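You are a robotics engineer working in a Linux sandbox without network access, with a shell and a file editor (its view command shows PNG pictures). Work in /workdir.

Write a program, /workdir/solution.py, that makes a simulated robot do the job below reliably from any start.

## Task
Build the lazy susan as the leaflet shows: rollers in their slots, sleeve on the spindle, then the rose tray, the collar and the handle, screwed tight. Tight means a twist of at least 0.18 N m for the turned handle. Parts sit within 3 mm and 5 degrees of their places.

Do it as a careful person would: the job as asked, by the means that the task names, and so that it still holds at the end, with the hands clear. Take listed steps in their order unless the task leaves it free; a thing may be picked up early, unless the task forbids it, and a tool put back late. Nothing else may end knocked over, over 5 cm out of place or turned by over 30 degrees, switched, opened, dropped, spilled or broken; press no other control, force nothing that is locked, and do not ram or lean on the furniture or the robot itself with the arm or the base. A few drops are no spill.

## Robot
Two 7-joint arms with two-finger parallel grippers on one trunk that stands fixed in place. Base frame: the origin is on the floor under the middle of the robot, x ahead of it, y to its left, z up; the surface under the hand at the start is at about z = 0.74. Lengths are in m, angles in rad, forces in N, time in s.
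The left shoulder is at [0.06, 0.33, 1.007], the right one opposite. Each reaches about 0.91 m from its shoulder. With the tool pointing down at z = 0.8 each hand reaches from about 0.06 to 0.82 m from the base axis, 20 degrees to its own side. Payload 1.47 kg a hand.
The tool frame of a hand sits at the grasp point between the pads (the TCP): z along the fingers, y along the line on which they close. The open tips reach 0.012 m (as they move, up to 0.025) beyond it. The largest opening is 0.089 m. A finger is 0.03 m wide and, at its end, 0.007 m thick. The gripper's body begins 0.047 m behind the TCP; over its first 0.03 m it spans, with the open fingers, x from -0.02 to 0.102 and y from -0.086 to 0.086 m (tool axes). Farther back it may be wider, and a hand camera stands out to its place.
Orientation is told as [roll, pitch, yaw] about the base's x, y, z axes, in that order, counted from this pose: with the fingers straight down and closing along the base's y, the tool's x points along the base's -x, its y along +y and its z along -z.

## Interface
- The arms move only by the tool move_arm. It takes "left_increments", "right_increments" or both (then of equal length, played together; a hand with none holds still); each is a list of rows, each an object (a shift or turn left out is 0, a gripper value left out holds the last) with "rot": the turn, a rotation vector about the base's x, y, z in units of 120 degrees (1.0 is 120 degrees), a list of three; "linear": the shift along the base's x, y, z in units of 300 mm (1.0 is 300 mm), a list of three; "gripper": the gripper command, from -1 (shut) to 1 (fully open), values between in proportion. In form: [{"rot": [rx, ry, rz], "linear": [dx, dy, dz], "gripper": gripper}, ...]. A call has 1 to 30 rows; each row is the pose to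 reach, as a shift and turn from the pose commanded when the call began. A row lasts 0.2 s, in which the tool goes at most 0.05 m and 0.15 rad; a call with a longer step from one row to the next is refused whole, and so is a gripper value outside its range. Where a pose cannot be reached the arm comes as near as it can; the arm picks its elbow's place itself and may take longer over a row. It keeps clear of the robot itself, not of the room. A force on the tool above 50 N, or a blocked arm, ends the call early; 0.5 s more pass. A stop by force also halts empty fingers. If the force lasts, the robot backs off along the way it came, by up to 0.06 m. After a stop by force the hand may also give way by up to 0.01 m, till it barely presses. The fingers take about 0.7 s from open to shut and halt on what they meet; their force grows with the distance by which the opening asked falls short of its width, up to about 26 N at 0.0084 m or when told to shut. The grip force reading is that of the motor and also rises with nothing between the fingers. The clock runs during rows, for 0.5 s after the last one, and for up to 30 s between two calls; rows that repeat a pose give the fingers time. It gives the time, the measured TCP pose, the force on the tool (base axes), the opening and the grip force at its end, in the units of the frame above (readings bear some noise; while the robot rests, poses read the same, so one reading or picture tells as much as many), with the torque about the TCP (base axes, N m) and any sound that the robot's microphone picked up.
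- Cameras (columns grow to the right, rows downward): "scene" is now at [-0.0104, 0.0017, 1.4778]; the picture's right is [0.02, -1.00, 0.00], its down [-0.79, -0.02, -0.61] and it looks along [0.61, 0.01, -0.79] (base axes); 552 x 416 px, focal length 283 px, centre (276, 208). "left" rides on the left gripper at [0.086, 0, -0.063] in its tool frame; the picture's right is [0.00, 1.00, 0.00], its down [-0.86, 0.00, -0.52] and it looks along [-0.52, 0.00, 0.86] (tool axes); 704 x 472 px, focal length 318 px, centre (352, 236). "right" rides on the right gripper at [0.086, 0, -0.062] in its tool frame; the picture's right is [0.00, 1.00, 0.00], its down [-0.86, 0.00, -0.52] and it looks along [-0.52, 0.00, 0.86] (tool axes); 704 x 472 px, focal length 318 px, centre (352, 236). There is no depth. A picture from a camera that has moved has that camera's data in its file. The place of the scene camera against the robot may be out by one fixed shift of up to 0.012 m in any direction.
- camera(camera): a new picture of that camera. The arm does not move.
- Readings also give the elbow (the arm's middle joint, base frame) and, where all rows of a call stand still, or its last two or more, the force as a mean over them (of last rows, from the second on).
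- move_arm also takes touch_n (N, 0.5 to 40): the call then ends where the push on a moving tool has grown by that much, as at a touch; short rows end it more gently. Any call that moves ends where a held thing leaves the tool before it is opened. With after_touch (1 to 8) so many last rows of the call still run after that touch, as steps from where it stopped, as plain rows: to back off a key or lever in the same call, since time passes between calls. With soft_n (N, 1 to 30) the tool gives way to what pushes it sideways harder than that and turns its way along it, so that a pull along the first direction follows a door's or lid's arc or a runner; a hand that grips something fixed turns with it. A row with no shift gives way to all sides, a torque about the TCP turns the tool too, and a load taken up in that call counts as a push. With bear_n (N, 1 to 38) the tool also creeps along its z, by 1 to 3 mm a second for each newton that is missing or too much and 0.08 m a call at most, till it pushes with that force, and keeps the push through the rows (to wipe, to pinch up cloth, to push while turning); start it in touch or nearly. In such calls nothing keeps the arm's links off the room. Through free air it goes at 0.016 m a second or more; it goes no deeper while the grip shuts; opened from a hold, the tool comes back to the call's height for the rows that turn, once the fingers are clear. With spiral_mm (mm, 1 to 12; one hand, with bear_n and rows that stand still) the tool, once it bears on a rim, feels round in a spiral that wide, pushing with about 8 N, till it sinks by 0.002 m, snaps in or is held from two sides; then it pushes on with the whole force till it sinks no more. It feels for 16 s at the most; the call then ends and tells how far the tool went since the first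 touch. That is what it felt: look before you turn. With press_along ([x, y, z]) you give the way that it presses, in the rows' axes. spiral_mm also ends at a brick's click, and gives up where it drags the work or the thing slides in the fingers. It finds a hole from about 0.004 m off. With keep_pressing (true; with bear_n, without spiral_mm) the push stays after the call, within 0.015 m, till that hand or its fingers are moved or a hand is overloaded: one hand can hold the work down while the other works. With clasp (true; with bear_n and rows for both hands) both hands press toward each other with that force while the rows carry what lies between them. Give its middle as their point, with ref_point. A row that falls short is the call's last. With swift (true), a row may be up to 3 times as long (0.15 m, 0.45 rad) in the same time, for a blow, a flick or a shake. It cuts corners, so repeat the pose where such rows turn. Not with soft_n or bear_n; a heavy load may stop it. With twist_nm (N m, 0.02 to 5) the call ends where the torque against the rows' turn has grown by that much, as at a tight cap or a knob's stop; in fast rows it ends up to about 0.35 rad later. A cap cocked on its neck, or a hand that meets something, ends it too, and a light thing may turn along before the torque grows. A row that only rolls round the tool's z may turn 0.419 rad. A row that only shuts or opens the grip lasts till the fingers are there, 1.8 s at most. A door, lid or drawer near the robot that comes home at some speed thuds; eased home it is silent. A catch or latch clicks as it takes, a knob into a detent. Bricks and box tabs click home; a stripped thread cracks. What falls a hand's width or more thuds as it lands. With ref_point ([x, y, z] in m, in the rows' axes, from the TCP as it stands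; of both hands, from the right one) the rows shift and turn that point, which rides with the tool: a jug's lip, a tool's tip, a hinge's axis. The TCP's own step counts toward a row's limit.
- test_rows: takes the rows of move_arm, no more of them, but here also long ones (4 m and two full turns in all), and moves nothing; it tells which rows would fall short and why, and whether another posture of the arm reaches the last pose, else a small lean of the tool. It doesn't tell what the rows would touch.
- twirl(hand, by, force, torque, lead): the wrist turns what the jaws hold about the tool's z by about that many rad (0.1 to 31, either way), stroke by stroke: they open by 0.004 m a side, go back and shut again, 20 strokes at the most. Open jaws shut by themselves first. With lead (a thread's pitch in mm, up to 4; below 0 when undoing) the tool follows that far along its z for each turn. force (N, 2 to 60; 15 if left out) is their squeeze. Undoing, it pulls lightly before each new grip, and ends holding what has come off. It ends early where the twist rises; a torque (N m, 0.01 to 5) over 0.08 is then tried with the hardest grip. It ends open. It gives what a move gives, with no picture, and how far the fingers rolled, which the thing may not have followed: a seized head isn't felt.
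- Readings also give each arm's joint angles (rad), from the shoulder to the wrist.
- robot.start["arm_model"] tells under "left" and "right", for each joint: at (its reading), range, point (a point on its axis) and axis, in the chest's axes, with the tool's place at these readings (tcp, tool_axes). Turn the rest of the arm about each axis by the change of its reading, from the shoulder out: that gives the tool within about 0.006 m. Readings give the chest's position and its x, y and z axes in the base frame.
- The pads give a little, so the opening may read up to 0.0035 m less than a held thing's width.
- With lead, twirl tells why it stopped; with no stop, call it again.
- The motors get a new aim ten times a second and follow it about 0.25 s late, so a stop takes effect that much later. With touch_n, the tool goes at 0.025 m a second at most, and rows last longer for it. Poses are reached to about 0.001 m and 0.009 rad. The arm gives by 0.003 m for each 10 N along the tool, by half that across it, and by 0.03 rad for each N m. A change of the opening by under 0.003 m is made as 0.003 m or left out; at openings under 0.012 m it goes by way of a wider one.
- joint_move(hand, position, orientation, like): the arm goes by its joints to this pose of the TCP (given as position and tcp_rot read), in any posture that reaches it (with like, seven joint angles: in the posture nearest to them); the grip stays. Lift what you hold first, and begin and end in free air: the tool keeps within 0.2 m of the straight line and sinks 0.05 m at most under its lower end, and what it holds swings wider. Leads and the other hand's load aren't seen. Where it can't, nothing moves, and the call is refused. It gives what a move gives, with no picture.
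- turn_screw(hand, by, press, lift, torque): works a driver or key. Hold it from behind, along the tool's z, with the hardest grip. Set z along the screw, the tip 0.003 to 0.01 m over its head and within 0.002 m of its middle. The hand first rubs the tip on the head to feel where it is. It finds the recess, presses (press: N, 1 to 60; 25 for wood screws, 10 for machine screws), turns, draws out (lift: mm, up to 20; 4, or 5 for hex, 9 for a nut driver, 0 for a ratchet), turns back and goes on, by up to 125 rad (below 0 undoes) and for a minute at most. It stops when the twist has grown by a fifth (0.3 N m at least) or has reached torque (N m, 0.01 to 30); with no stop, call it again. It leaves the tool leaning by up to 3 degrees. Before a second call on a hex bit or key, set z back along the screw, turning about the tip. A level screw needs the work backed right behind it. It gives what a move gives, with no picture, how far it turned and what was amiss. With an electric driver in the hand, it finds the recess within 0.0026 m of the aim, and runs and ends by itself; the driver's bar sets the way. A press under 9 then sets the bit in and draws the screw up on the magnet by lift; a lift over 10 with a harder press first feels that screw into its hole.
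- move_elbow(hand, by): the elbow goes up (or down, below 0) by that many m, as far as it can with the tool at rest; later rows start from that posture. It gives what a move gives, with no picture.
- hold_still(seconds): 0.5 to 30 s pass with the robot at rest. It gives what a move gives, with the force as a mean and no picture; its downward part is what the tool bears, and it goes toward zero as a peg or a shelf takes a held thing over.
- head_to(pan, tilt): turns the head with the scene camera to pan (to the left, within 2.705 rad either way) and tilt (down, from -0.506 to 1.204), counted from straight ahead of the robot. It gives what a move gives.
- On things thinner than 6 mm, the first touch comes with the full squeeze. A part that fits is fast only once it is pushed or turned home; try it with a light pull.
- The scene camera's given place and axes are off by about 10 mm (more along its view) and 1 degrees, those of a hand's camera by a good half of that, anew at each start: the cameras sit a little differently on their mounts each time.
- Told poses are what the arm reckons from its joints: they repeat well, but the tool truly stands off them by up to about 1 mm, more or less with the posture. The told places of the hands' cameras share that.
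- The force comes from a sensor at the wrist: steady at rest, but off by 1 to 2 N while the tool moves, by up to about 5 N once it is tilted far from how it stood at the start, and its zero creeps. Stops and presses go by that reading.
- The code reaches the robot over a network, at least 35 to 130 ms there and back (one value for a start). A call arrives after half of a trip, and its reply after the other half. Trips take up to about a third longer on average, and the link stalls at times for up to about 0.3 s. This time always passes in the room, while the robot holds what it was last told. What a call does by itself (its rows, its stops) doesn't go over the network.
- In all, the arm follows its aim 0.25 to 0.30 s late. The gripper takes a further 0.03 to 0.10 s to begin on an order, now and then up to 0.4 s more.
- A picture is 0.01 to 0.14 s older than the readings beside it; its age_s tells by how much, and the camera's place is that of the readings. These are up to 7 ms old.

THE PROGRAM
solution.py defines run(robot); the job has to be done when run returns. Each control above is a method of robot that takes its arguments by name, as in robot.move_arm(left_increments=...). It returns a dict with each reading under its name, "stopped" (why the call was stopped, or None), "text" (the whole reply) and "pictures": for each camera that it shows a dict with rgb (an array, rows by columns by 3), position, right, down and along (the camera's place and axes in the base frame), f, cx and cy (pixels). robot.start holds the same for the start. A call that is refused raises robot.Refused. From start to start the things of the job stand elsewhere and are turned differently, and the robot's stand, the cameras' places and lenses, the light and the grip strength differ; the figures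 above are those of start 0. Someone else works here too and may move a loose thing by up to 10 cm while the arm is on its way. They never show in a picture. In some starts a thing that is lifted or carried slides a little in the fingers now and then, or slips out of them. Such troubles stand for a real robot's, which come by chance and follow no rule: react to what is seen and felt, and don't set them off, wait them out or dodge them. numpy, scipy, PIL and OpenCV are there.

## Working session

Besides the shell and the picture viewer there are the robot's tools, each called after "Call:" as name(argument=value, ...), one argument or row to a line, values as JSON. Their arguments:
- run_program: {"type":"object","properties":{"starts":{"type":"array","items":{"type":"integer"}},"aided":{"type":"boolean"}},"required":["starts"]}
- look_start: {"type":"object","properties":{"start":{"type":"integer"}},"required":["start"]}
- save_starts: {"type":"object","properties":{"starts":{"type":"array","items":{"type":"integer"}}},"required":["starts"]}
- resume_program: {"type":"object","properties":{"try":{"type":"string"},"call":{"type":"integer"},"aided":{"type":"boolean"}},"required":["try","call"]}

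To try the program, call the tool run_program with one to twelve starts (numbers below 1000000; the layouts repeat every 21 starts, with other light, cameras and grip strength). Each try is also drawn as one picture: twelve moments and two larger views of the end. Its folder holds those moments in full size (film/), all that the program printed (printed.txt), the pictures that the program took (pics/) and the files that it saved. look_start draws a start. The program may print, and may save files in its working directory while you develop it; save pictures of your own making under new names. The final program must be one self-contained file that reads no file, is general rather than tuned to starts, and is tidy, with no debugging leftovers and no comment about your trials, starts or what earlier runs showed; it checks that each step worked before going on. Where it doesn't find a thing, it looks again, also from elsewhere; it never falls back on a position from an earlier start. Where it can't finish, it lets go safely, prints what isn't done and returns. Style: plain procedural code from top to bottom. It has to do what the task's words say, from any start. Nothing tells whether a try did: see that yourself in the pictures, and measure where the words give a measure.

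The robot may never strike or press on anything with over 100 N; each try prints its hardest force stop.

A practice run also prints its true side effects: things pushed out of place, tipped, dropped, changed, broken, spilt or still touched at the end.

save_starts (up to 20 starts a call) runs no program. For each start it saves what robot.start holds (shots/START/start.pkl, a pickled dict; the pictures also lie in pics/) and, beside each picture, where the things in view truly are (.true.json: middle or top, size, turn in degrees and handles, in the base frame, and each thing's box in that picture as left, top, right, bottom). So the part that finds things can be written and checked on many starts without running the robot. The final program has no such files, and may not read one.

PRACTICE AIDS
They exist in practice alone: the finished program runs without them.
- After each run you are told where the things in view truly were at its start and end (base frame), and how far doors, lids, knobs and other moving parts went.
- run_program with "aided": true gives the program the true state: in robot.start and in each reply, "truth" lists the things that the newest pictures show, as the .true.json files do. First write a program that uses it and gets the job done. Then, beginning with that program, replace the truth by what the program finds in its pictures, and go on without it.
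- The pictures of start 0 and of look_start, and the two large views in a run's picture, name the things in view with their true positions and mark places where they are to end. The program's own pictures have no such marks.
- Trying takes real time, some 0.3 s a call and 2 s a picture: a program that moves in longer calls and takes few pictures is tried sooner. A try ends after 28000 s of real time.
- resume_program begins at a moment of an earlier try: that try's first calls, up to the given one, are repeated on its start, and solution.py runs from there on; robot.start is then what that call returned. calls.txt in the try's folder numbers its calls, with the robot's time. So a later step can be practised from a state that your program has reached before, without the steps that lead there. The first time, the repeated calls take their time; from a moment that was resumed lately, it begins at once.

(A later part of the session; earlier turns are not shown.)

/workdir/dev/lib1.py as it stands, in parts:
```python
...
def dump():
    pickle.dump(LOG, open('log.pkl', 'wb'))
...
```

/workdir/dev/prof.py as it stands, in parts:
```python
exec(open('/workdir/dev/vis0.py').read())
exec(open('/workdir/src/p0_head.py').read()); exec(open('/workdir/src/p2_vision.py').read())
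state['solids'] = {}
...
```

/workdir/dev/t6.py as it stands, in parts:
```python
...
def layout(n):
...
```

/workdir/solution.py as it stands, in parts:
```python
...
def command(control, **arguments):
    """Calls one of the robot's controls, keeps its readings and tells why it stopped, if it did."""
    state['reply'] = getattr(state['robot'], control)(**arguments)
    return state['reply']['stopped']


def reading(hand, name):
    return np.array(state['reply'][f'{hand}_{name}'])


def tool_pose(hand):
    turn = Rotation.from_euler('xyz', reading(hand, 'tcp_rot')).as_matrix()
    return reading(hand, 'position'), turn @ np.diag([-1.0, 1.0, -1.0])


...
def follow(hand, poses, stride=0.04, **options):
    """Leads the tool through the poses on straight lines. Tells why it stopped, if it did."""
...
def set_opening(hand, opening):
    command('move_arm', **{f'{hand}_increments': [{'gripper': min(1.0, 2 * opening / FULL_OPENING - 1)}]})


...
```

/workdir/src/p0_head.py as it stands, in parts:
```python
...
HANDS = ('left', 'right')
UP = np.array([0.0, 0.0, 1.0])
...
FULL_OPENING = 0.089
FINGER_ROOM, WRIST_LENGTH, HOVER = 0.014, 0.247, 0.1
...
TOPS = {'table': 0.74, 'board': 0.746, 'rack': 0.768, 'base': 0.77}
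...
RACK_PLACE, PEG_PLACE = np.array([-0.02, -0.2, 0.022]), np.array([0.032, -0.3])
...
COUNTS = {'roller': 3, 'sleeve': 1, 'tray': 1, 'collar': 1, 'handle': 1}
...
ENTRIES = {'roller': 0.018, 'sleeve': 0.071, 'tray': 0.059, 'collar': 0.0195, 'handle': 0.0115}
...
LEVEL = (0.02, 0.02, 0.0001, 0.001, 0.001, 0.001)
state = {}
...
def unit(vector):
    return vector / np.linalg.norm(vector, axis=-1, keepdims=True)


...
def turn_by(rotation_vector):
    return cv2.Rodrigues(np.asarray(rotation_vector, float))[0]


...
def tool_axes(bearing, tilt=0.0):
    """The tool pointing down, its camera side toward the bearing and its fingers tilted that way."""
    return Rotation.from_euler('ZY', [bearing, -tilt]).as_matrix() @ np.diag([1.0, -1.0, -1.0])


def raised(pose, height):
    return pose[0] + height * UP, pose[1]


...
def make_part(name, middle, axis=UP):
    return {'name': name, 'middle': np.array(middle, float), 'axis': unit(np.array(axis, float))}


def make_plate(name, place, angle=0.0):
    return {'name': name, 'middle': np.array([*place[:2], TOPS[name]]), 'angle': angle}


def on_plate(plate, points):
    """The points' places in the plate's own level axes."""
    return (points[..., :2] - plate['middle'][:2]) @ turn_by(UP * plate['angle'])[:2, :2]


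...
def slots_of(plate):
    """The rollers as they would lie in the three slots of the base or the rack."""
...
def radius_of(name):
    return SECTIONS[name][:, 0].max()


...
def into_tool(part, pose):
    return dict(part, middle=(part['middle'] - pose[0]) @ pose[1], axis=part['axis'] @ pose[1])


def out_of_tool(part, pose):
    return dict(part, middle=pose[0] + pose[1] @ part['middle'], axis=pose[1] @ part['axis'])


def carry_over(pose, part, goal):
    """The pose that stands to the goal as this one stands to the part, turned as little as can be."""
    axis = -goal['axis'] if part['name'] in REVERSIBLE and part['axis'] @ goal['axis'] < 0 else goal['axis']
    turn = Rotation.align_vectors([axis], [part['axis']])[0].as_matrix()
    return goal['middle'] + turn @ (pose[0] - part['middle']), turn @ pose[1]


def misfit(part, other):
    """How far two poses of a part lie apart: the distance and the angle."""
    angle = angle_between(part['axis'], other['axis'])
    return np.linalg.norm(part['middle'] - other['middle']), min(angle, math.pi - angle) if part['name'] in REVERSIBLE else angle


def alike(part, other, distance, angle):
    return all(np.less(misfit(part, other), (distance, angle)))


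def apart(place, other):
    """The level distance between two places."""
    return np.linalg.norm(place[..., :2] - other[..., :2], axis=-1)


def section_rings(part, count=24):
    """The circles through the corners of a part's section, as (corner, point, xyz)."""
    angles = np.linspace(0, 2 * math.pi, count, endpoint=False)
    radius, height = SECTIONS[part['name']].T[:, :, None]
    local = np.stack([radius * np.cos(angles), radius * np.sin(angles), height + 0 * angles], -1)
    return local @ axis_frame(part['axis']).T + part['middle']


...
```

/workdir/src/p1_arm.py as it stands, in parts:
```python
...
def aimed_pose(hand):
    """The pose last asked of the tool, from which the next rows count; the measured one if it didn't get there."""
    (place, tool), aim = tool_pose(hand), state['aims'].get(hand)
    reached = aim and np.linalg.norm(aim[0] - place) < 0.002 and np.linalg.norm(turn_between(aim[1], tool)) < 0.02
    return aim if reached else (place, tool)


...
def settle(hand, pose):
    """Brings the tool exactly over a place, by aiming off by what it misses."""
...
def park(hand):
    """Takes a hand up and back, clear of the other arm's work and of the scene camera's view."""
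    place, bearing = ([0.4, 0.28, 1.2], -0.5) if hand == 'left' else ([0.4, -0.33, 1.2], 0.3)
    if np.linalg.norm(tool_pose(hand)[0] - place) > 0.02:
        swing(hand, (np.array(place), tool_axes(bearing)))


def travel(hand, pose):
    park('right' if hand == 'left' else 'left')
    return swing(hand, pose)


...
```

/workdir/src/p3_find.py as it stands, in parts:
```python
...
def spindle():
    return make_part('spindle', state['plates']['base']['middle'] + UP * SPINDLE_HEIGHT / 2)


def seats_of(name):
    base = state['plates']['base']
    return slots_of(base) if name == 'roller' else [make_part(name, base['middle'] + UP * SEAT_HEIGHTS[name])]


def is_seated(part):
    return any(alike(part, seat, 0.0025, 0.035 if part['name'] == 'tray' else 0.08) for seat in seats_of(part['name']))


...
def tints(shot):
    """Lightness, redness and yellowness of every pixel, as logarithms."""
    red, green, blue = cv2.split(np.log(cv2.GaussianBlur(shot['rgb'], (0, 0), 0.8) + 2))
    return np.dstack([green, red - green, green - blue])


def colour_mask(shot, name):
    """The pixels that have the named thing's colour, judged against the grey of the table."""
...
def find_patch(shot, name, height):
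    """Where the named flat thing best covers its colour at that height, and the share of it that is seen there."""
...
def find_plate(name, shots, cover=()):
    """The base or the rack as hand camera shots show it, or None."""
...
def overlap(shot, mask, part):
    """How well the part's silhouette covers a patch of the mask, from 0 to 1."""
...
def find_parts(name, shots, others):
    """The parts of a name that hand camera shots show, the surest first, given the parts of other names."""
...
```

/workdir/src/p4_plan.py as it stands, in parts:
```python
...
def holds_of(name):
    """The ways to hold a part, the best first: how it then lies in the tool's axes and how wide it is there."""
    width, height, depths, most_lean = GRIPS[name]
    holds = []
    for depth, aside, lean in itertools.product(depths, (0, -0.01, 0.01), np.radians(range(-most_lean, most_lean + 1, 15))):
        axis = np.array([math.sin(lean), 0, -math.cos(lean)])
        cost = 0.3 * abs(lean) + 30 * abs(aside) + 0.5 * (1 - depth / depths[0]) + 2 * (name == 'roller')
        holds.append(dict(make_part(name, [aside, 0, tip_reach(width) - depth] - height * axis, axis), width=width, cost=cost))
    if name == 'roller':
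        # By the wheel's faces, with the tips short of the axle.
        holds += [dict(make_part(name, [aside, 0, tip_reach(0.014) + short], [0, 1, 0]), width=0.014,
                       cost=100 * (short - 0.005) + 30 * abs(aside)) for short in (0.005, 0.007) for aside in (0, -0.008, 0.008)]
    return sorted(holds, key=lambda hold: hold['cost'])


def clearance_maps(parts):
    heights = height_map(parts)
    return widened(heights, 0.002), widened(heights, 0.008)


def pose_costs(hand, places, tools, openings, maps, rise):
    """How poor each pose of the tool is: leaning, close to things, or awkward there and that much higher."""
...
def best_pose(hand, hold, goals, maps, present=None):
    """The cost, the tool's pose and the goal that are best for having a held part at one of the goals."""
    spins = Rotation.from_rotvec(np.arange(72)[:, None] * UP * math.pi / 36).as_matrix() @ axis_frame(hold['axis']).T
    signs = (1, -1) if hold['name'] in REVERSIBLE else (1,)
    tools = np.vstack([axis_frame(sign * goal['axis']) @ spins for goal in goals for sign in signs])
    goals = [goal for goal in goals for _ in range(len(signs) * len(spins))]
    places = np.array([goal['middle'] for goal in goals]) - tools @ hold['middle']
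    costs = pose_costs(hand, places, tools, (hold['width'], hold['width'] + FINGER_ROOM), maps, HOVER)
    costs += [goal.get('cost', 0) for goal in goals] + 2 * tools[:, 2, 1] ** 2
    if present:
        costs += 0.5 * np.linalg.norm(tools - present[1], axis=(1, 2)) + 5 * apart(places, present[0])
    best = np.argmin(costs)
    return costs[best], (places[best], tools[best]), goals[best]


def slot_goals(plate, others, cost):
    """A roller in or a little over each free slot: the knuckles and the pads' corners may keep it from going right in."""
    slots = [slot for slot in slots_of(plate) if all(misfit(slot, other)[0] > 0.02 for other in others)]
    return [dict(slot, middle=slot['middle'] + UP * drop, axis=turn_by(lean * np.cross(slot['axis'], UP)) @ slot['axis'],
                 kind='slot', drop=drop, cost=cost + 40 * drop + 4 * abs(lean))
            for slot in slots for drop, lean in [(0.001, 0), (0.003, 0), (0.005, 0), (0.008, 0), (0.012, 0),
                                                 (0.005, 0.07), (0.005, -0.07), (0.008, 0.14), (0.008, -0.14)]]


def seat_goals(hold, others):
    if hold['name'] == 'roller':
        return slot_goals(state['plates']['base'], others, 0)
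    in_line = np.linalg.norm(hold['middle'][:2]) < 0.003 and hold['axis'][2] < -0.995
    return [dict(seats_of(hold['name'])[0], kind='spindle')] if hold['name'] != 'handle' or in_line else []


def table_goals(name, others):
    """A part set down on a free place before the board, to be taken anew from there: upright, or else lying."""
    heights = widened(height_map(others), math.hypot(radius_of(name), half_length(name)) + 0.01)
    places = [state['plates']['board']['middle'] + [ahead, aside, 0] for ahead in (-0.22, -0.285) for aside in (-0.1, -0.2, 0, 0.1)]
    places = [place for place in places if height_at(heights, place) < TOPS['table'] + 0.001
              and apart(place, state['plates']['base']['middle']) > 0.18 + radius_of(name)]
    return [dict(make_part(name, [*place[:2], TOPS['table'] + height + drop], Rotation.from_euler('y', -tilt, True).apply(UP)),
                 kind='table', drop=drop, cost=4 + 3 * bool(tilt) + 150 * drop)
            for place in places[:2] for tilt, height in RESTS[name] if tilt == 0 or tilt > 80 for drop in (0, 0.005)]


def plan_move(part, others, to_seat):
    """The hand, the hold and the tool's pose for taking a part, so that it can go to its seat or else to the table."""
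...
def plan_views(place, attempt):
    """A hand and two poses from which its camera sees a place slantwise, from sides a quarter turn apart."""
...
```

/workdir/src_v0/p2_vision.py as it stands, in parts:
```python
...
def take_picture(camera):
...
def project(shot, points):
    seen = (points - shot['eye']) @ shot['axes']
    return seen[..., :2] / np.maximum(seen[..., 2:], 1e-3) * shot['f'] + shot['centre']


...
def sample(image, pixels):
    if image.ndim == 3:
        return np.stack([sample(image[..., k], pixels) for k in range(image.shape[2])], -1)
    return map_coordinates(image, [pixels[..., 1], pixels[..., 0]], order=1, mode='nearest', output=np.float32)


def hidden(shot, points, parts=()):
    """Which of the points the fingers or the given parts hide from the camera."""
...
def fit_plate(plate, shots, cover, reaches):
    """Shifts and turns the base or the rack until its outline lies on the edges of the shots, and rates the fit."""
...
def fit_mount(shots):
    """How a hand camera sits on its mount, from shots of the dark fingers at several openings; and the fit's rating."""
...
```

```bash
cd /workdir && python3 - <<'E'
p='src/p4_plan.py'; s=open(p).read()
s=s.replace("""cost = 0.3 * abs(lean) + 30 * abs(aside)""","""cost = (1.5 if name == 'collar' else 0.6) * abs(lean) + 30 * abs(aside)""")
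s=s.replace("""    costs = pose_costs(hand, places, tools, (hold['width'], hold['width'] + FINGER_ROOM), maps, HOVER)
""","""    costs = pose_costs(hand, places, tools, (hold['width'], hold['width'] + FINGER_ROOM), maps, goals[0].get('hover', HOVER))
""")
s=s.replace("""    if hold['name'] == 'roller':
        return slot_goals(state['plates']['base'], others, 0)
    in_line = np.linalg.norm(hold['middle'][:2]) < 0.003 and hold['axis'][2] < -0.995
    return [dict(seats_of(hold['name'])[0], kind='spindle')] if hold['name'] != 'handle' or in_line else []
""","""    \"\"\"Where a held part belongs. The handle can go there only from a hold that lets the wrist turn it.\"\"\"
    name = hold['name']
    if name == 'roller':
        return slot_goals(others)
    in_line = np.linalg.norm(hold['middle'][:2]) < 0.003 and hold['axis'][2] < -0.995
    return [dict(seats_of(name)[0], kind='spindle', hover=ENTRIES[name] + 0.02)] if name != 'handle' or in_line else []
""")
s=s.replace("def slot_goals(plate, others, cost):","def slot_goals(others):").replace("slots_of(plate) if all(misfit","seats_of('roller') if all(misfit").replace("cost=cost + 40 * drop","cost=40 * drop")
s=s.replace("""def table_goals(name, others):""","""def table_goals(name, others):""")
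open(p,'w').write(s)
E
cat > src/p5_job.py <<'E'


# ---------------------------------------------------------------- looking round

def known(name):
    return [part for part in state['parts'] if part['name'] == name]


def all_but(part):
    return [other for other in state['parts'] if other is not part]


def move_base(base):
    """Takes a new measure of the base on; the parts that sit on it go with it."""
    old = state['plates'].get('base', base)
    turn = (base['angle'] - old['angle'] + math.pi / 3) % (2 * math.pi / 3) - math.pi / 3
    before, after = (old['middle'], np.eye(3)), (base['middle'], turn_by(UP * turn))
    for part in state['parts']:
        if apart(part['middle'], old['middle']) < 0.08 and part['middle'][2] > TOPS['base'] - 0.01:
            part.update(out_of_tool(into_tool(part, before), after))
    state['plates']['base'] = dict(base, angle=old['angle'] + turn)


def measure_base(shots, held=()):
    """Measures the base anew: by its rim and slots, or by the spindle once the tray covers those."""
    base, cover = state['plates']['base'], [*state['parts'], *held]
    trays = [tray for tray in known('tray') if tray['middle'][2] > TOPS['base'] + 0.02 and apart(tray['middle'], base['middle']) < 0.11]
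    if trays:
        guess = dict(spindle(), middle=np.append(trays[0]['middle'][:2], spindle()['middle'][2]))
        fit = fit_part(guess, shots, cover, doubt=(0.002, 0.002, *LEVEL[2:]), reaches=(5, 3, 2))
        state['plates']['base'] = dict(base, middle=np.append(fit['middle'][:2], base['middle'][2]))
        return
    fit = fit_plate(base, shots, [spindle(), *cover], (8, 5, 3, 2, 2))
    fit = fit if fit['quality'] > 0.8 else find_plate('base', shots, cover)
    if fit:
        move_base(fit)


def shots_of_place(place, attempt=0):
    hand, poses = plan_views(place, attempt)
    shots = []
    for pose in poses:
        travel(hand, pose)
        set_opening(hand, FULL_OPENING)
        shots.append(take_picture(hand))
    return shots


def observe(place, names, attempt=0):
    """Looks at a place from two sides and brings what is known of the named parts, and of the base, up to date."""
    shots = shots_of_place(place, attempt)
    at_base = shots and apart(place, state['plates']['base']['middle']) < 0.15
    if at_base:
        measure_base(shots)
    for name in names if shots else ():
        others = [part for part in state['parts'] if part['name'] != name]
        found = [dict(part, off_centre=apart(part['middle'], place)) for part in find_parts(name, shots, others)]
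        kept = [part for part in known(name)
                if apart(part['middle'], place) > 0.08 and all(misfit(part, other)[0] > 0.02 for other in found)]
        state['parts'] = others + (found + kept)[:COUNTS[name]]
    if at_base and 'tray' in names:
        measure_base(shots)


def search(names, near, attempt):
    """Looks over the table, from the given place outward, until all parts of these names are known."""
    board = state['plates']['board']['middle']
    places = [board + [ahead, aside, 0.015] for ahead in (-0.27, -0.08, 0.07) for aside in (-0.27, 0, 0.25)]
    for place in [near, *sorted(places, key=lambda place: apart(place, near))]:
        missing = [name for name in names if len(known(name)) < COUNTS[name]]
        if missing:
            observe(place, missing, attempt)


def find_board():
    """Finds the board roughly with the scene camera, turning the head if need be. Tells if it did."""
    for pan, tilt in [(None, None), (0.0, 0.85), (0.4, 0.85), (-0.4, 0.85), (0.0, 0.6)]:
        if pan is not None:
            command('head_to', pan=pan, tilt=tilt)
        shot = take_picture('scene')
        state['grey']['scene'] = np.median(tints(shot), axis=(0, 1))
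        place, share = find_patch(shot, 'board', TOPS['board'])
        if share > 0.2:
            state['plates']['board'] = make_plate('board', place)
            return True
    return False


def calibrate(hand):
    """Learns how a hand's camera sits and what grey looks like in it, from its fingers over the bare table."""
    board, best = state['plates']['board']['middle'], 0.0
    for aside in (0.0, -0.08, 0.08):
        place = board + [-0.2, aside - (0.15 if hand == 'right' else 0.0), 0.135]
        travel(hand, (place, tool_axes(0.0, 0.3)))
        shots = []
        for opening in (0.035, 0.06, FULL_OPENING):
            set_opening(hand, opening)
            shots.append(take_picture(hand))
        mount, quality = fit_mount(shots)
        if quality > best:
            best, state['mounts'][hand] = quality, mount
            table = np.array([[place[0] + ahead, place[1] + left, TOPS['table']]
                              for ahead in np.linspace(-0.1, 0.02, 10) for left in np.linspace(-0.15, 0.15, 20)])
            state['grey'][hand] = np.median(sample(tints(shots[-1]), project(shots[-1], table[~hidden(shots[-1], table)])), 0)
        if best > 0.65:
            return


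def find_plates():
    """Finds the rack, and by it the board exactly, and the base. Tells if it did."""
    plates, tries = state['plates'], [(0, -0.1), (-0.04, 0.02), (-0.04, -0.2), (-0.15, 0), (0, 0.15)]
    for attempt, (ahead, aside) in enumerate(tries):
        shots = shots_of_place(plates['board']['middle'] + [ahead, aside, 0.02], attempt)
        for name in ('rack', 'base'):
            plate = name not in plates and shots and find_plate(name, shots)
            if plate:
                plates[name] = plate
        if 'rack' in plates:
            angle = plates['rack']['angle']
            plates['board'] = make_plate('board', plates['rack']['middle'] - turn_by(UP * angle) @ RACK_PLACE, angle)
            if 'base' in plates:
                return True
    return False


# ---------------------------------------------------------------- handling

def way_out(pose, distance):
    """The pose that much higher, going along the fingers' faces."""
    closing = pose[1][:, 1]
    return pose[0] + distance * unit(UP - closing[2] * closing), pose[1]


def holding(hand, hold):
    return abs(reading(hand, 'opening') - hold['width']) < 0.005


def let_go(hand, hold, rise):
    set_opening(hand, hold['width'] + FINGER_ROOM)
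    clear = way_out(aimed_pose(hand), 0.025)
    follow(hand, [clear, raised(clear, max(rise - 0.025, 0.001))], stride=0.02)


def lower(hand, pose, stride):
    """Feels its way down to a pose and tells by how much it stayed above it."""
    follow(hand, [pose], stride=stride, touch_n=4)
    return tool_pose(hand)[0][2] - pose[0][2]


def pick_up(part, hand, hold, pose):
    """Takes a part and lifts it, after a last look that it is still there. Tells if it is in the hand."""
    travel(hand, raised(pose, HOVER))
    follow(hand, [way_out(pose, 0.05)], stride=0.02, touch_n=6)
    shot = take_picture(hand)
    if part['name'] == 'roller' and 'quality' not in part:
        there = overlap(shot, colour_mask(shot, 'roller'), part) > 0.3
    else:
        seen = fit_part(part, [shot], all_but(part), doubt=(0.003, 0.003, 0.0003, 0.01, 0.01, 0.01), reaches=(8, 5, 3, 2))
        there = seen['quality'] > 0.35 and alike(part, seen, 0.004, 0.1)
        pose = carry_over(pose, part, seen)
    if there:
        set_opening(hand, hold['width'] + FINGER_ROOM)
        settle(hand, way_out(pose, 0.025))
        there = lower(hand, pose, 0.003) < 0.002
    if there:
        set_opening(hand, 0.0)
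    if not (there and holding(hand, hold)):
        let_go(hand, hold, HOVER)
        return False
    state['parts'] = all_but(part)
    follow(hand, [way_out(pose, 0.025), raised(pose, HOVER)], stride=0.015)
    return holding(hand, hold)


def measure_hold(shot, hold):
    """How a part lies in the hand now: between the pads it can have slid and turned."""
    tool, part = shot['pose'][1], out_of_tool(hold, shot['pose'])
    turns = (0,) if abs(hold['axis'][1]) > 0.9 else (0, 0.2, -0.2)
    guesses = [dict(part, middle=part['middle'] - slide * UP, axis=turn_by(turn * tool[:, 1]) @ part['axis'])
               for slide in (0, 0.004, 0.008) for turn in turns]
    doubt = (0.003, 0.0003, 0.003, *((0.003, 0.003, 0.003) if len(turns) == 1 else (0.1, 0.005, 0.1)))
    fits = [fit_part(guess, [shot], doubt=doubt, doubt_axes=tool, reaches=(10, 6, 4, 3, 2)) for guess in guesses]
    best = max(fits, key=lambda fit: fit['quality'] - 10 * misfit(fit, part)[0] - 0.3 * misfit(fit, part)[1])
    return into_tool(best, shot['pose']) if best['quality'] > 0.45 else hold


def work_in(hand, pose, goal):
    """Lowers a held part into its slot or onto the spindle, feeling for the hole where it meets a rim."""
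    entry = ENTRIES[goal['name']] - goal.get('drop', 0)
    settle(hand, raised(pose, entry + 0.004))
    for _ in range(4):
        place, tool = aimed_pose(hand)
        if lower(hand, (np.append(place[:2], pose[0][2]), tool), 0.002) < 0.002:
            return True
        command('move_arm', **{f'{hand}_increments': [{}] * 3}, bear_n=8, spiral_mm=3, press_along=[0, 0, -1])
        state['aims'][hand] = None
    return tool_pose(hand)[0][2] - pose[0][2] < 0.002


def carry(hand, hold, to_seat):
    """Brings a held part to its seat, or else sets it down on the table. Tells where to look for it then."""
    name, present, tries = hold['name'], None, 2 * to_seat
    for last in [False] * 6 + [True]:
        maps, cost = clearance_maps(state['parts']), np.inf
        for goals in (seat_goals(hold, state['parts']) if tries and not last else [], table_goals(name, state['parts'])):
            if goals and not np.isfinite(cost):
                cost, pose, goal = best_pose(hand, hold, goals, maps, present)
        if not np.isfinite(cost):
            break
        hover = raised(pose, goal.get('hover', HOVER))
        travel(hand, hover)
        if goal['kind'] != 'spindle' and holding(hand, hold):
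            follow(hand, [raised(pose, 0.035)], stride=0.02, touch_n=6)
        if not holding(hand, hold):
            return np.append(tool_pose(hand)[0][:2], TOPS['base'])
        shot, base, planned = take_picture(hand), state['plates']['base'], hold
        hold, present = measure_hold(shot, hold), hover
        if goal['kind'] != 'table' and name != 'tray':
            measure_base([shot], [out_of_tool(hold, shot['pose'])])
            goal = out_of_tool(into_tool(goal, plate_pose(base)), plate_pose(state['plates']['base']))
        if not last and not (alike(hold, planned, 0.003, 0.06) and apart(base['middle'], state['plates']['base']['middle']) < 0.005):
            follow(hand, [hover])
            continue
        pose = carry_over(pose, out_of_tool(hold, pose), goal)
        if goal['kind'] == 'table':
            settle(hand, raised(pose, 0.01))
            lower(hand, raised(pose, -0.002 * (not goal['drop'])), 0.002)
        elif not work_in(hand, pose, goal):
            tries -= 1
            follow(hand, [(np.append(tool_pose(hand)[0][:2], hover[0][2]), pose[1])], stride=0.01)
            continue
        if name == 'handle' and goal['kind'] == 'spindle':
            screw(hand)
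        let_go(hand, hold, goal.get('hover', HOVER))
        state['parts'].append(make_part(name, goal['middle'] - UP * goal.get('drop', 0), goal['axis']))
        return goal['middle']
    put_down_here(hand, hold)
    return np.append(tool_pose(hand)[0][:2], TOPS['base'])


def put_down_here(hand, hold):
    """Lowers a held part onto whatever is under it and lets go."""
    place, tool = tool_pose(hand)
    lower(hand, (np.append(place[:2], TOPS['table']), tool), 0.004)
    let_go(hand, hold, HOVER)


def screw(hand):
    for _ in range(4):
        command('twirl', hand=hand, by=12.0, force=20, torque=0.25, lead=1.25)
    state['tight'] = True


# ---------------------------------------------------------------- the job

def is_done(name):
    return sum(map(is_seated, known(name))) == COUNTS[name] and (name != 'handle' or state['tight'])


def under_tray():
    """The loose parts that the tray would cover or come too close to."""
    middle = state['plates']['base']['middle']
    return [part for part in known('collar') + known('handle')
            if apart(section_rings(part), middle).min() < radius_of('tray') + 0.015]


def advance(name, attempt):
    """One go at getting a part of that name nearer to its seat, and a look at what came of it."""
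    base = state['plates']['base']['middle']
    loose = sorted((part for part in known(name) if not is_seated(part)), key=lambda part: -part['middle'][0])
    part = (under_tray() + loose if name == 'tray' else loose or [None])[0] if loose else None
    if part is None:
        search([name], base, attempt + 1)
        return
    if part.get('off_centre', 1) > 0.05 and 'quality' in part:
        search_round(part['middle'], part['name'], attempt)
        return
    plan = plan_move(part, all_but(part), part['name'] == name)
    place = carry(*plan[:2], part['name'] == name) if plan and pick_up(part, *plan) else part['middle']
    search_round(base if apart(place, base) < 0.08 else place, part['name'], 0 if plan else attempt + 1)


def search_round(place, name, attempt):
    observe(place, [name], attempt)
    search([name], place, attempt + 1)


def build():
    for hand in HANDS:
        park(hand)
    if not find_board():
        return
    for hand in ('right', 'left'):
        calibrate(hand)
    if not find_plates():
        return
    board = state['plates']['board']['middle']
    observe(board + [0, 0.25, 0.015], ['tray'])
    observe(board + [0, -0.24, 0.015], ['roller', 'sleeve', 'collar', 'handle'])
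    search(list(COUNTS), board, 0)
    attempts = dict.fromkeys(COUNTS, 0)
    while True:
        name = next((name for name in COUNTS if not is_done(name)), None)
        if name is None or attempts[name] >= 8 + 2 * COUNTS[name]:
            return
        advance(name, attempts[name])
        attempts[name] += 1


def run(robot):
    state.update(robot=robot, reply=robot.start, solids={}, mounts={}, grey={}, aims={}, plates={}, parts=[], tight=False)
    build()
    for hand in HANDS:
        park(hand)
    undone = [name for name in COUNTS if 'base' not in state['plates'] or not is_done(name)]
    if undone:
        print('Not in place:', ', '.join(undone))
E
python3 - <<'E'
p='/workdir/src/p0_head.py'; s=open(p).read()
s=s.replace('''def on_plate(plate, points):''','''def plate_pose(plate):
    return plate['middle'], turn_by(UP * plate['angle'])


def on_plate(plate, points):''')
s=s.replace("""    return (points[..., :2] - plate['middle'][:2]) @ turn_by(UP * plate['angle'])[:2, :2]""","""    return (points[..., :2] - plate['middle'][:2]) @ plate_pose(plate)[1][:2, :2]""")
open(p,'w').write(s)
p='/workdir/src/p5_job.py'; s=open(p).read()
s=s.replace("""    before, after = (old['middle'], np.eye(3)), (base['middle'], turn_by(UP * turn))
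""","""    state['plates']['base'] = dict(base, angle=old['angle'] + turn)
""").replace("""            part.update(out_of_tool(into_tool(part, before), after))
    state['plates']['base'] = dict(base, angle=old['angle'] + turn)
""","""            part.update(out_of_tool(into_tool(part, plate_pose(old)), plate_pose(state['plates']['base'])))
""")
open(p,'w').write(s)
E
cat > dev/hooks.py <<'E'


# ======== development hooks (not part of the solution)
import pickle, time, traceback
np.set_printoptions(precision=4, suppress=True, linewidth=250)
_log = open('log.txt', 'w'); _shots = []; _n = [0]; _truth = {}; _t0 = time.time()
def say(*a): print(*a, file=_log, flush=True)
def tell(p):
    if p is None or p is False: return str(p)
    if 'angle' in p: return '%s %s %.1f q%.2f' % (p['name'], (p['middle'] * 1000).round(1), math.degrees(p['angle']), p.get('quality', 0))
    a = p['axis']
    return '%s %s az%.0f tilt%.1f q%.2f o%.2f' % (p['name'], (p['middle'] * 1000).round(1), math.degrees(math.atan2(a[1], a[0])), math.degrees(math.acos(np.clip(a[2], -1, 1))), p.get('quality', 0), p.get('overlap', 0))
def true_of(name):
    key = {'base': 'green base', 'rack': 'board'}.get(name, name)
    return ' TRUE ' + ';'.join('%s y%d t%d' % ([round(1000 * c) for c in t['centre']], t['yaw'], t['tilt']) for t in _truth.get('last') or [] if key in t['name']) if _truth.get('last') else ''
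def wrap(name, after):
    inner = globals()[name]
    def outer(*a, **k):
        r = inner(*a, **k); after(r, *a, **k); return r
    globals()[name] = outer
def before(name, first):
    inner = globals()[name]
    def outer(*a, **k):
        first(*a, **k); return inner(*a, **k)
    globals()[name] = outer
class Spy:
    def __init__(s, robot): s.r = robot; s.start = robot.start; s.Refused = robot.Refused
    def __getattr__(s, n):
        def f(**k):
            _n[0] += 1
            try: r = getattr(s.r, n)(**k)
            except s.r.Refused as e: say('  REFUSED', _n[0], n, str(e)[:300]); raise
            if n == 'camera': _truth['last'] = r.get('truth')
            elif n != 'hold_still':
                h = k.get('hand') or ('left' if 'left_increments' in k else 'right')
                opts = {a: b for a, b in k.items() if a not in ('hand', 'position', 'orientation', 'like') and 'increments' not in a}
                extra = [l for l in r['text'].split('\n') if n == 'twirl' and not l.startswith(('left', 'right', 'time_s', 'chest', 'head'))]
                say('    .', _n[0], n[:5], h[0], 't%.0f' % r['time_s'], (np.array(r[h + '_position']) * 1000).round(1), 'F', r[h + '_force'], 'T', r[h + '_torque'], 'w', r[h + '_opening'], opts or '', ('STOP ' + r['stopped'][:130]) if r['stopped'] else '', extra or '')
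            return r
        return f
def _pic(shot, cam):
    _shots.append(dict(shot, rgb=cv2.imencode('.png', shot['rgb'].astype(np.uint8))[1], truth=_truth.get('last'), call=_n[0],
                       plates={k: dict(v) for k, v in state['plates'].items()}, parts=[dict(p) for p in state['parts']], grey=dict(state['grey'])))
    say('    . pic', len(_shots) - 1, cam, 'call', _n[0])
wrap('take_picture', _pic)
wrap('fit_mount', lambda r, *a: say('mount', (r[0] * 1000).round(1), 'q%.2f' % r[1]))
wrap('find_board', lambda r: say('board', tell(state['plates'].get('board')), true_of('rack')))
wrap('find_plate', lambda r, name, *a: say('find_plate', name, tell(r), true_of(name)))
wrap('measure_base', lambda r, *a: say('  base', tell(state['plates']['base']), true_of('base')))
wrap('find_parts', lambda r, name, *a: say('  found', name, 'pic', len(_shots) - 1, [tell(p) for p in r], true_of(name)))
wrap('plan_move', lambda r, part, *a: say('PLAN', 'call', _n[0], tell(part), '->', r and (r[0], tell(r[1]), 'cost%.2f' % r[1]['cost'], 'tilt%.0f' % math.degrees(math.acos(min(1, -r[2][1][2, 2]))))))
wrap('pick_up', lambda r, *a: say('  picked' if r else '  PICK FAILED'))
wrap('measure_hold', lambda r, shot, hold: say('  hold pic', len(_shots) - 1, tell(hold), '->', tell(r), 'world', tell(out_of_tool(r, shot['pose'])), true_of(hold['name'])))
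before('work_in', lambda hand, pose, goal: say('  work_in', tell(goal), 'drop', goal.get('drop'), 'tcp', (pose[0] * 1000).round(1), 'tilt%.0f' % math.degrees(math.acos(min(1, -pose[1][2, 2])))))
wrap('work_in', lambda r, *a: say('  in' if r else '  WORK_IN FAILED'))
before('search', lambda names, near, attempt: any(len(known(n)) < COUNTS[n] for n in names) and say('SEARCH', names, near))
_fit_part = fit_part
def fit_part(guess, shots, cover=(), **k):
    r = _fit_part(guess, shots, cover, **k)
    if k.get('reaches') in ((8, 5, 3, 2), (5, 3, 2)): say('  refit', tell(guess), '->', tell(r), true_of(guess['name']))
    return r
_run = run
def run(robot):
    try: _run(Spy(robot))
    except Exception: say(traceback.format_exc()); print(traceback.format_exc()[-600:])
    say('END real %.0fs sim %.0fs calls %d' % (time.time() - _t0, state['reply']['time_s'], _n[0]), [tell(p) for p in state['parts']])
    pickle.dump(_shots, open('shots.pkl', 'wb'))
E
cat > mk.sh <<'E'
#!/bin/sh
# mk.sh [extra dev files]: builds solution.py; "mk.sh final" builds it without hooks
cd /workdir
if [ "$1" = final ]; then cat src/p*.py > solution.py; else cat src/p*.py dev/hooks.py "$@" > solution.py; fi
python3 -m pyflakes solution.py 2>/dev/null | head; python3 -m py_compile solution.py; wc -l solution.py
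E
chmod +x mk.sh; ./mk.sh
cat > dev/t7.py <<'E'
exec(open('/workdir/dev/t6.py').read().split("if __name__")[0])
for n in range(21):
    layout(n); B = state['plates']['board']['middle']; p = state['robot'].start['pictures']['scene']
    axes = Rotation.from_matrix(np.column_stack([p[w] for w in ('right', 'down', 'along')])).as_matrix()
    shot = {'camera': 'scene', 'rgb': p['rgb'].astype(np.float32), 'eye': np.array(p['position']), 'axes': axes, 'f': p['f'], 'centre': np.array([p['cx'], p['cy']]) - 0.5}
    state['grey']['scene'] = np.median(tints(shot), axis=(0, 1))
    place, share = find_patch(shot, 'board', 0.746); print(n, ((place - B[:2]) * 1000).round(), round(share, 2), end=' | ')
E
python3 dev/t7.py
```

```text
1351 solution.py
0 [ 13. -25.] 0.47 | 1 [ -12. -129.] 0.55 | 2 [ 11. -95.] 0.52 | 3 [-24. -17.] 0.54 | 4 [   2. -106.] 0.52 | 5 [-14. -97.] 0.52 | 6 [  9. -16.] 0.5 | 7 [ 4. -7.] 0.51 | 8 [-36. -35.] 0.57 | 9 [11.  5.] 0.57 | 10 [ 4. 19.] 0.52 | 11 [ 18. -33.] 0.46 | 12 [  2. -32.] 0.52 | 13 [ -9. -11.] 0.56 | 14 [ 6. -4.] 0.58 | 15 [ -5. -81.] 0.52 | 16 [ 21. -80.] 0.53 | 17 [-3.  7.] 0.52 | 18 [ -12. -199.] 0.46 | 19 [ 14. -43.] 0.43 | 20 [ 22. -21.] 0.59 | 
```

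```bash
cd /workdir && python3 - <<'E'
p='/workdir/src/p5_job.py'; s=open(p).read()
s=s.replace("""        place, share = find_patch(shot, 'board', TOPS['board'])
        if share > 0.2:
            state['plates']['board'] = make_plate('board', place)
            return True
""","""        board, board_share = find_patch(shot, 'board', TOPS['board'])
        state['plates']['board'] = make_plate('board', board)
        base, base_share = find_patch(shot, 'base', TOPS['base'])
        if min(board_share, base_share) > 0.25:
            # The tray hides the board's left end, so its middle is judged by the base that stands there.
            state['plates']['board'] = make_plate('board', [board[0], base[1]])
            return True
""")
open(p,'w').write(s)
p='dev/t7.py'; s=open(p).read()
s=s.replace("place, share = find_patch(shot, 'board', 0.746);","place, share = find_patch(shot, 'board', 0.746); state['plates']['board'] = make_plate('board', place); b, share = find_patch(shot, 'base', 0.77); place = np.array([place[0], b[1]]);")
open(p,'w').write(s)
E
python3 dev/t7.py; ./mk.sh
```

```text
0 [13.  9.] 0.78 | 1 [-12.  -9.] 0.93 | 2 [11. 19.] 0.86 | 3 [-24.  -5.] 0.89 | 4 [ 2. -2.] 0.82 | 5 [-14.   1.] 0.8 | 6 [ 9. -4.] 0.8 | 7 [4. 3.] 0.76 | 8 [-36.  19.] 0.94 | 9 [11.  3.] 0.87 | 10 [ 4. 17.] 0.85 | 11 [ 18. -11.] 0.78 | 12 [  2. -28.] 0.87 | 13 [ -9. -47.] 0.88 | 14 [  6. -56.] 0.91 | 15 [-5. 29.] 0.82 | 16 [ 21. -54.] 0.84 | 17 [ -3. -47.] 0.89 | 18 [-12. -23.] 0.82 | 19 [ 14. -17.] 0.7 | 20 [ 22. -19.] 0.86 | 1354 solution.py
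```

Call:
run_program(
  starts=[13],
  aided=true,
)

```text
start 13: the program ran to its end; ended at 2704 s after 1671 calls; force stops 1, the hardest at 72 N; side effects: none; picture: runs/010_start13/film.png
truly, at the start (base frame, m): round green base middle [0.599, 0.104, 0.794], turned 52.0 degrees; black roller middle [0.522, -0.057, 0.765], turned 180.0 degrees; black roller middle [0.587, -0.057, 0.765], turned 180.0 degrees; black roller middle [0.652, -0.057, 0.765], turned 180.0 degrees; brass sleeve middle [0.683, -0.136, 0.772], turned -73.0 degrees; rose tray middle [0.545, 0.438, 0.765], turned -69.0 degrees; brass collar middle [0.531, -0.152, 0.75], turned 90.0 degrees; turned handle middle [0.581, -0.207, 0.777], turned 90.0 degrees; lazy susan project board middle [0.607, 0.143, 0.754], turned -90.0 degrees
truly, at the end (base frame, m): rose tray middle [0.605, 0.105, 0.801], turned -176.0 degrees; brass collar middle [0.604, 0.105, 0.826], turned -135.0 degrees; turned handle middle [0.388, 0.044, 0.771], turned -28.0 degrees
Not in place: roller, handle
```

```bash
cd /workdir; grep -v "^    \." runs/010_start13/log.txt | cut -c1-420 | head -90; tail -1 runs/010_start13/log.txt | cut -c1-100
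```

```text
board board [598.  96. 746.] 0.0 q0.00  TRUE 
mount [ 3.1  0.5 -9.  12.7 -1.5  7. ] q0.99
mount [-0.1 -0.6  0.2  9.7  0.3  0.9] q0.99
find_plate rack rack [586.4 -56.6 767.5] -0.3 q0.83  TRUE [607, 143, 754] y-90 t0
find_plate base base [599.2 104.2 769.2] 21.6 q0.97  TRUE [599, 104, 794] y52 t0
  found tray pic 10 ['tray [545.4 438.5 764.9] az-72 tilt0.0 q0.63 o0.72']  TRUE [545, 438, 765] y-69 t0
  found roller pic 12 ['roller [521.4 -56.3 764.5] az90 tilt90.0 q0.00 o0.00', 'roller [586.4 -56.6 764.5] az90 tilt90.0 q0.00 o0.00', 'roller [651.4 -57.  764.5] az90 tilt90.0 q0.00 o0.00']  TRUE [522, -57, 765] y180 t90;[587, -57, 765] y180 t90;[652, -57, 765] y180 t90
  found sleeve pic 12 ['sleeve [ 683.3 -136.   771.7] az-154 tilt0.0 q0.92 o0.86']  TRUE [683, -136, 772] y-73 t0
  found collar pic 12 ['collar [ 531.3 -151.2  750. ] az-86 tilt0.0 q0.99 o0.94']  TRUE [531, -152, 750] y90 t0
  found handle pic 12 ['handle [ 581.  -206.7  777. ] az1 tilt0.0 q0.87 o0.78']  TRUE [581, -207, 777] y90 t0
PLAN call 58 roller [651.4 -57.  764.5] az90 tilt90.0 q0.00 o0.00 -> ('right', 'roller [ 0.   0.  29.1] az90 tilt90.0 q0.00 o0.00', 'cost0.00', 'tilt0')
  picked
  hold pic 14 roller [ 0.   0.  29.1] az90 tilt90.0 q0.00 o0.00 -> roller [-3.5  0.  32.1] az90 tilt90.0 q0.76 o0.00 world roller [587.4  43.3 802.3] az-98 tilt89.9 q0.76 o0.00  TRUE [522, -57, 765] y180 t90;[587, -57, 765] y180 t90;[590, 43, 807] y-10 t90
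  base base [599.5 103.8 769.6] 21.7 q0.99  TRUE [599, 104, 794] y52 t0
  hold pic 15 roller [-3.5  0.  32.1] az90 tilt90.0 q0.76 o0.00 -> roller [-6.4  0.  34.6] az90 tilt90.0 q0.96 o0.00 world roller [588.7  42.5 801.3] az-98 tilt90.0 q0.96 o0.00  TRUE [522, -57, 765] y180 t90;[587, -57, 765] y180 t90;[593, 42, 810] y-9 t90
  base base [599.4 103.7 769.7] 21.6 q0.98  TRUE [599, 104, 794] y52 t0
  hold pic 16 roller [-6.4  0.  34.6] az90 tilt90.0 q0.96 o0.00 -> roller [-8.3 -0.  36.3] az90 tilt90.0 q0.92 o0.00 world roller [589.1  42.7 800.1] az-98 tilt90.1 q0.92 o0.00  TRUE [522, -57, 765] y180 t90;[587, -57, 765] y180 t90;[594, 42, 811] y-8 t90
  base base [599.5 103.9 769.5] 21.6 q0.99  TRUE [599, 104, 794] y52 t0
  work_in roller [590.5  42.5 767.5] az-98 tilt90.0 q0.00 o0.00 drop 0.001 tcp [585.9  43.2 804.5] tilt20
  in
  base base [599.5 103.5 769.5] 21.6 q0.99  TRUE [599, 104, 794] y52 t0
  found roller pic 18 ['roller [590.5  42.2 766.5] az-98 tilt90.0 q0.00 o0.00', 'roller [521.4 -56.3 764.5] az90 tilt90.0 q0.00 o0.00', 'roller [586.4 -56.6 764.5] az90 tilt90.0 q0.00 o0.00']  TRUE [522, -57, 765] y180 t90;[587, -57, 765] y180 t90;[590, 42, 767] y-8 t90
PLAN call 109 roller [586.4 -56.6 764.5] az90 tilt90.0 q0.00 o0.00 -> ('left', 'roller [ 0.   0.  29.1] az90 tilt90.0 q0.00 o0.00', 'cost0.00', 'tilt0')
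  picked
  hold pic 20 roller [ 0.   0.  29.1] az90 tilt90.0 q0.00 o0.00 -> roller [-2.9  0.  32.9] az90 tilt90.0 q0.91 o0.00 world roller [656.7 128.  805.2] az-158 tilt90.2 q0.91 o0.00  TRUE [522, -57, 765] y180 t90;[658, 125, 810] y-65 t90;[590, 42, 767] y-8 t90
  base base [599.  104.6 769.2] 21.6 q0.96  TRUE [599, 104, 794] y52 t0
  hold pic 21 roller [-2.9  0.  32.9] az90 tilt90.0 q0.91 o0.00 -> roller [-4.   0.1 33.7] az90 tilt90.0 q0.83 o0.00 world roller [656.7 128.  801.2] az-158 tilt90.1 q0.83 o0.00  TRUE [522, -57, 765] y180 t90;[658, 125, 807] y-68 t90;[590, 42, 767] y-8 t90
  base base [599.  104.6 769.1] 21.6 q0.99  TRUE [599, 104, 794] y52 t0
  work_in roller [656.7 127.4 767.1] az22 tilt90.0 q0.00 o0.00 drop 0.001 tcp [653.9 134.7 800.2] tilt20
  in
  base base [599.3 104.  769.7] 21.4 q0.94  TRUE [599, 104, 794] y52 t0
  found roller pic 23 ['roller [657.  126.6 766.7] az21 tilt90.0 q0.00 o0.00', 'roller [590.1  42.6 766.7] az-99 tilt90.0 q0.00 o0.00', 'roller [521.4 -56.3 764.5] az90 tilt90.0 q0.00 o0.00']  TRUE [522, -57, 765] y180 t90;[657, 127, 767] y-68 t90;[590, 42, 767] y-8 t90
PLAN call 153 roller [521.4 -56.3 764.5] az90 tilt90.0 q0.00 o0.00 -> ('left', 'roller [ 0.   0.  29.1] az90 tilt90.0 q0.00 o0.00', 'cost0.00', 'tilt0')
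  picked
  hold pic 25 roller [ 0.   0.  29.1] az90 tilt90.0 q0.00 o0.00 -> roller [-3.5  0.  32.9] az90 tilt90.0 q0.81 o0.00 world roller [552.1 144.1 802.2] az142 tilt90.2 q0.81 o0.00  TRUE [550, 142, 808] y-129 t90;[657, 127, 767] y-68 t90;[590, 42, 767] y-8 t90
  base base [599.4 104.  769.4] 21.5 q0.95  TRUE [599, 104, 794] y52 t0
  hold pic 26 roller [-3.5  0.  32.9] az90 tilt90.0 q0.81 o0.00 -> roller [-4.3  0.1 33.5] az90 tilt90.0 q0.79 o0.00 world roller [550.9 143.2 801.4] az142 tilt90.1 q0.79 o0.00  TRUE [549, 140, 808] y-129 t90;[657, 127, 767] y-68 t90;[590, 42, 767] y-8 t90
  base base [599.2 104.1 769.2] 21.8 q0.88  TRUE [599, 104, 794] y52 t0
  work_in roller [550.5 142.5 767.2] az142 tilt90.0 q0.00 o0.00 drop 0.001 tcp [555.1 148.3 800.2] tilt20
  in
  base base [599.1 103.8 769.5] 21.6 q0.95  TRUE [599, 104, 794] y52 t0
  found roller pic 28 ['roller [656.8 126.6 766.5] az22 tilt90.0 q0.00 o0.00', 'roller [550.6 142.3 766.5] az142 tilt90.0 q0.00 o0.00', 'roller [590.   42.5 766.5] az-98 tilt90.0 q0.00 o0.00']  TRUE [550, 142, 767] y-129 t90;[657, 127, 767] y-68 t90;[590, 42, 767] y-8 t90
  found sleeve pic 30 ['sleeve [ 683.3 -135.7  771.7] az-110 tilt0.0 q0.88 o0.83']  TRUE [683, -136, 772] y-73 t0
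PLAN call 207 sleeve [ 683.3 -135.7  771.7] az-110 tilt0.0 q0.88 o0.83 -> ('right', 'sleeve [ 0.  0. 26.] az0 tilt180.0 q0.00 o0.00', 'cost0.00', 'tilt0')
  refit sleeve [ 683.3 -135.7  771.7] az-110 tilt0.0 q0.88 o0.83 -> sleeve [ 683.3 -136.4  771.7] az-163 tilt0.1 q0.90 o0.83  TRUE [683, -136, 772] y-73 t0
  picked
  hold pic 32 sleeve [ 0.  0. 26.] az0 tilt180.0 q0.00 o0.00 -> sleeve [-1.  -0.  27.8] az14 tilt179.7 q0.91 o0.00 world sleeve [599.  104.8 884.4] az-146 tilt0.2 q0.91 o0.00  TRUE [599, 104, 885] y117 t0
  base base [599.4 103.2 769.6] 21.6 q0.96  TRUE [599, 104, 794] y52 t0
  work_in sleeve [599.4 103.2 795.3] az0 tilt0.0 q0.00 o0.00 drop None tcp [599.2 102.3 823.1] tilt0
  in
  base base [598.6 103.8 769.8] 21.7 q0.96  TRUE [598, 104, 794] y52 t0
  found sleeve pic 34 ['sleeve [598.4 104.2 795.7] az-64 tilt0.6 q0.83 o0.81']  TRUE [598, 104, 796] y117 t0
  found tray pic 36 ['tray [545.4 438.4 764.9] az127 tilt0.0 q0.75 o0.74']  TRUE [545, 438, 765] y-69 t0
PLAN call 253 tray [545.4 438.4 764.9] az127 tilt0.0 q0.75 o0.74 -> ('left', 'tray [ 0.   0.  18.6] az0 tilt180.0 q0.00 o0.00', 'cost0.00', 'tilt0')
  refit tray [545.4 438.4 764.9] az127 tilt0.0 q0.75 o0.74 -> tray [544.8 438.6 764.4] az-88 tilt0.1 q0.73 o0.74  TRUE [545, 438, 765] y-69 t0
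  picked
  hold pic 38 tray [ 0.   0.  18.6] az0 tilt180.0 q0.00 o0.00 -> tray [-0.7 -0.1 19.3] az1 tilt178.5 q0.68 o0.00 world tray [599.7 104.6 879.4] az-153 tilt1.6 q0.68 o0.00  TRUE [598, 104, 880] y-170 t0
  work_in tray [598.6 103.8 800.8] az0 tilt0.0 q0.00 o0.00 drop None tcp [598.4 103.8 820. ] tilt2
  in
  refit spindle [598.6 103.8 805.3] az0 tilt0.0 q0.00 o0.00 -> spindle [598.3 103.2 805.3] az-166 tilt0.0 q0.91 o0.00  TRUE 
  base base [598.3 103.2 769.8] 21.7 q0.96  TRUE [598, 103, 794] y51 t0
  found tray pic 40 ['tray [599.1 103.2 800.3] az-7 tilt0.0 q0.81 o0.72']  TRUE [599, 103, 801] y-170 t0
  refit spindle [599.1 103.2 805.3] az0 tilt0.0 q0.00 o0.00 -> spindle [598.3 103.2 805.3] az172 tilt0.0 q0.95 o0.00  TRUE 
  base base [598.3 103.2 769.8] 21.7 q0.96  TRUE [598, 103, 794] y51 t0
  found collar pic 42 ['collar [ 531.4 -151.6  750. ] az-117 tilt0.0 q0.98 o0.97']  TRUE [531, -152, 750] y90 t0
PLAN call 296 collar [ 531.4 -151.6  750. ] az-117 tilt0.0 q0.98 o0.97 -> ('left', 'collar [ 0.   0.  20.9] az0 tilt180.0 q0.00 o0.00', 'cost0.00', 'tilt0')
  refit collar [ 531.4 -151.6  750. ] az-117 tilt0.0 q0.98 o0.97 -> collar [ 531.3 -151.6  749.9] az-120 tilt0.1 q0.87 o0.97  TRUE [531, -152, 750] y90 t0
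  picked
  hold pic 44 collar [ 0.   0.  20.9] az0 tilt180.0 q0.00 o0.00 -> collar [-0.6  0.  22.2] az180 tilt178.4 q0.79 o0.00 world collar [598.6 103.4 863.4] az25 tilt1.6 q0.79 o0.00  TRUE [598, 103, 864] y-128 t0
  refit spindle [599.1 103.2 805.3] az0 tilt0.0 q0.00 o0.00 -> spindle [598.9 103.4 805.3] az136 tilt0.0 q0.42 o0.00  TRUE 
  base base [598.9 103.4 769.8] 21.7 q0.96  TRUE [598, 103, 794] y51 t0
  work_in collar [598.9 103.4 825.3] az0 tilt0.0 q0.00 o0.00 drop None tcp [597.7 102.8 847.4] tilt2
  in
  refit spindle [599.1 103.2 805.3] az0 tilt0.0 q0.00 o0.00 -> spindle [598.  103.  805.3] az-166 tilt0.0 q0.78 o0.00  TRUE 
  base base [598.  103.  769.8] 21.7 q0.96  TRUE [598, 103, 794] y51 t0
  found collar pic 46 ['collar [597.5 103.2 825.3] az-123 tilt1.6 q0.89 o0.76']  TRUE [598, 103, 826] y-128 t0
  found handle pic 48 ['handle [ 660.5 -188.9  764.2] az10 tilt82.5 q0.82 o0.69']  TRUE [661, -189, 764] y101 t83
  found handle pic 50 ['handle [ 660.7 -189.3  763.5] az11 tilt83.0 q0.84 o0.67']  TRUE [661, -189, 764] y101 t83
PLAN call 349 handle [ 660.7 -189.3  763.5] az11 tilt83.0 q0.84 o0.67 -> ('right', 'handle [-23.    0.   10.9] az0 tilt90.0 q0.00 o0.00', 'cost1.24', 'tilt7')
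  refit handle [ 660.7 -189.3  763.5] az11 tilt83.0 q0.84 o0.67 -> handle [ 660.1 -189.7  763.5] az11 tilt83.0 q0.74 o0.67  TRUE [661, -189, 764] y101 t83
  picked
  hold pic 52 handle [-23.    0.   10.9] az0 tilt90.0 q0.00 o0.00 -> handle [-23.1  -0.1  10.7] az0 tilt89.3 q0.91 o0.00 world handle [388.2  43.2 793.4] az180 tilt84.8 q0.91 o0.00  TRUE [388, 43, 794] y-91 t84
  found handle pic 54 ['handle [388.   43.4 757.6] az179 tilt82.2 q0.92 o0.64']  TRUE [388, 44, 758] y-91 t83
PLAN call 385 handle [388.   43.4 757.6] az179 tilt82.2 q0.92 o0.64 -> ('right', 'handle [-3.5  0.  22.1] az180 tilt150.0 q0.00 o0.00', 'cost0.61', 'tilt52')
  refit handle [388.   43.4 757.6] az179 tilt82.2 q0.92 o0.64 -> handle [388.2  43.4 757.6] az179 tilt82.2 q0.81 o0.64  TRUE [388, 44, 758] y-91 t83
  picked
  hold pic 56 handle [-3.5  0.  22.1] az180 tilt150.0 q0.00 o0.00 -> handle [-2.9  0.  21.4] az-180 tilt149.1 q0.91 o0.00 world handle [387.2  43.8 806.7] az-57 tilt0.9 q0.91 o0.00  TRUE [387, 44, 806] y29 t0
  found handle pic 58 ['handle [388.   42.9 771. ] az99 tilt0.0 q0.93 o0.78']  TRUE [388, 43, 771] y30 t0
PLAN call 425 handle [388.   42.9 771. ] az99 tilt0.0 q0.93 o0.78 -> ('left', 'handle [ 0.   0.  23.9] az0 tilt180.0 q0.00 o0.00', 'cost0.00', 'tilt0')
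  refit handle [388.   42.9 771. ] az99 tilt0.0 q0.93 o0.78 -> handle [387.9  43.1 771. ] az42 tilt0.0 q0.84 o0.78  TRUE [388, 43, 771] y30 t0
END real 3305s sim 2704s calls 1671 ['sleeve [598.4 104.2 795.7] az-64 tilt0.6 q0.83 o0.81', 'tray [
```

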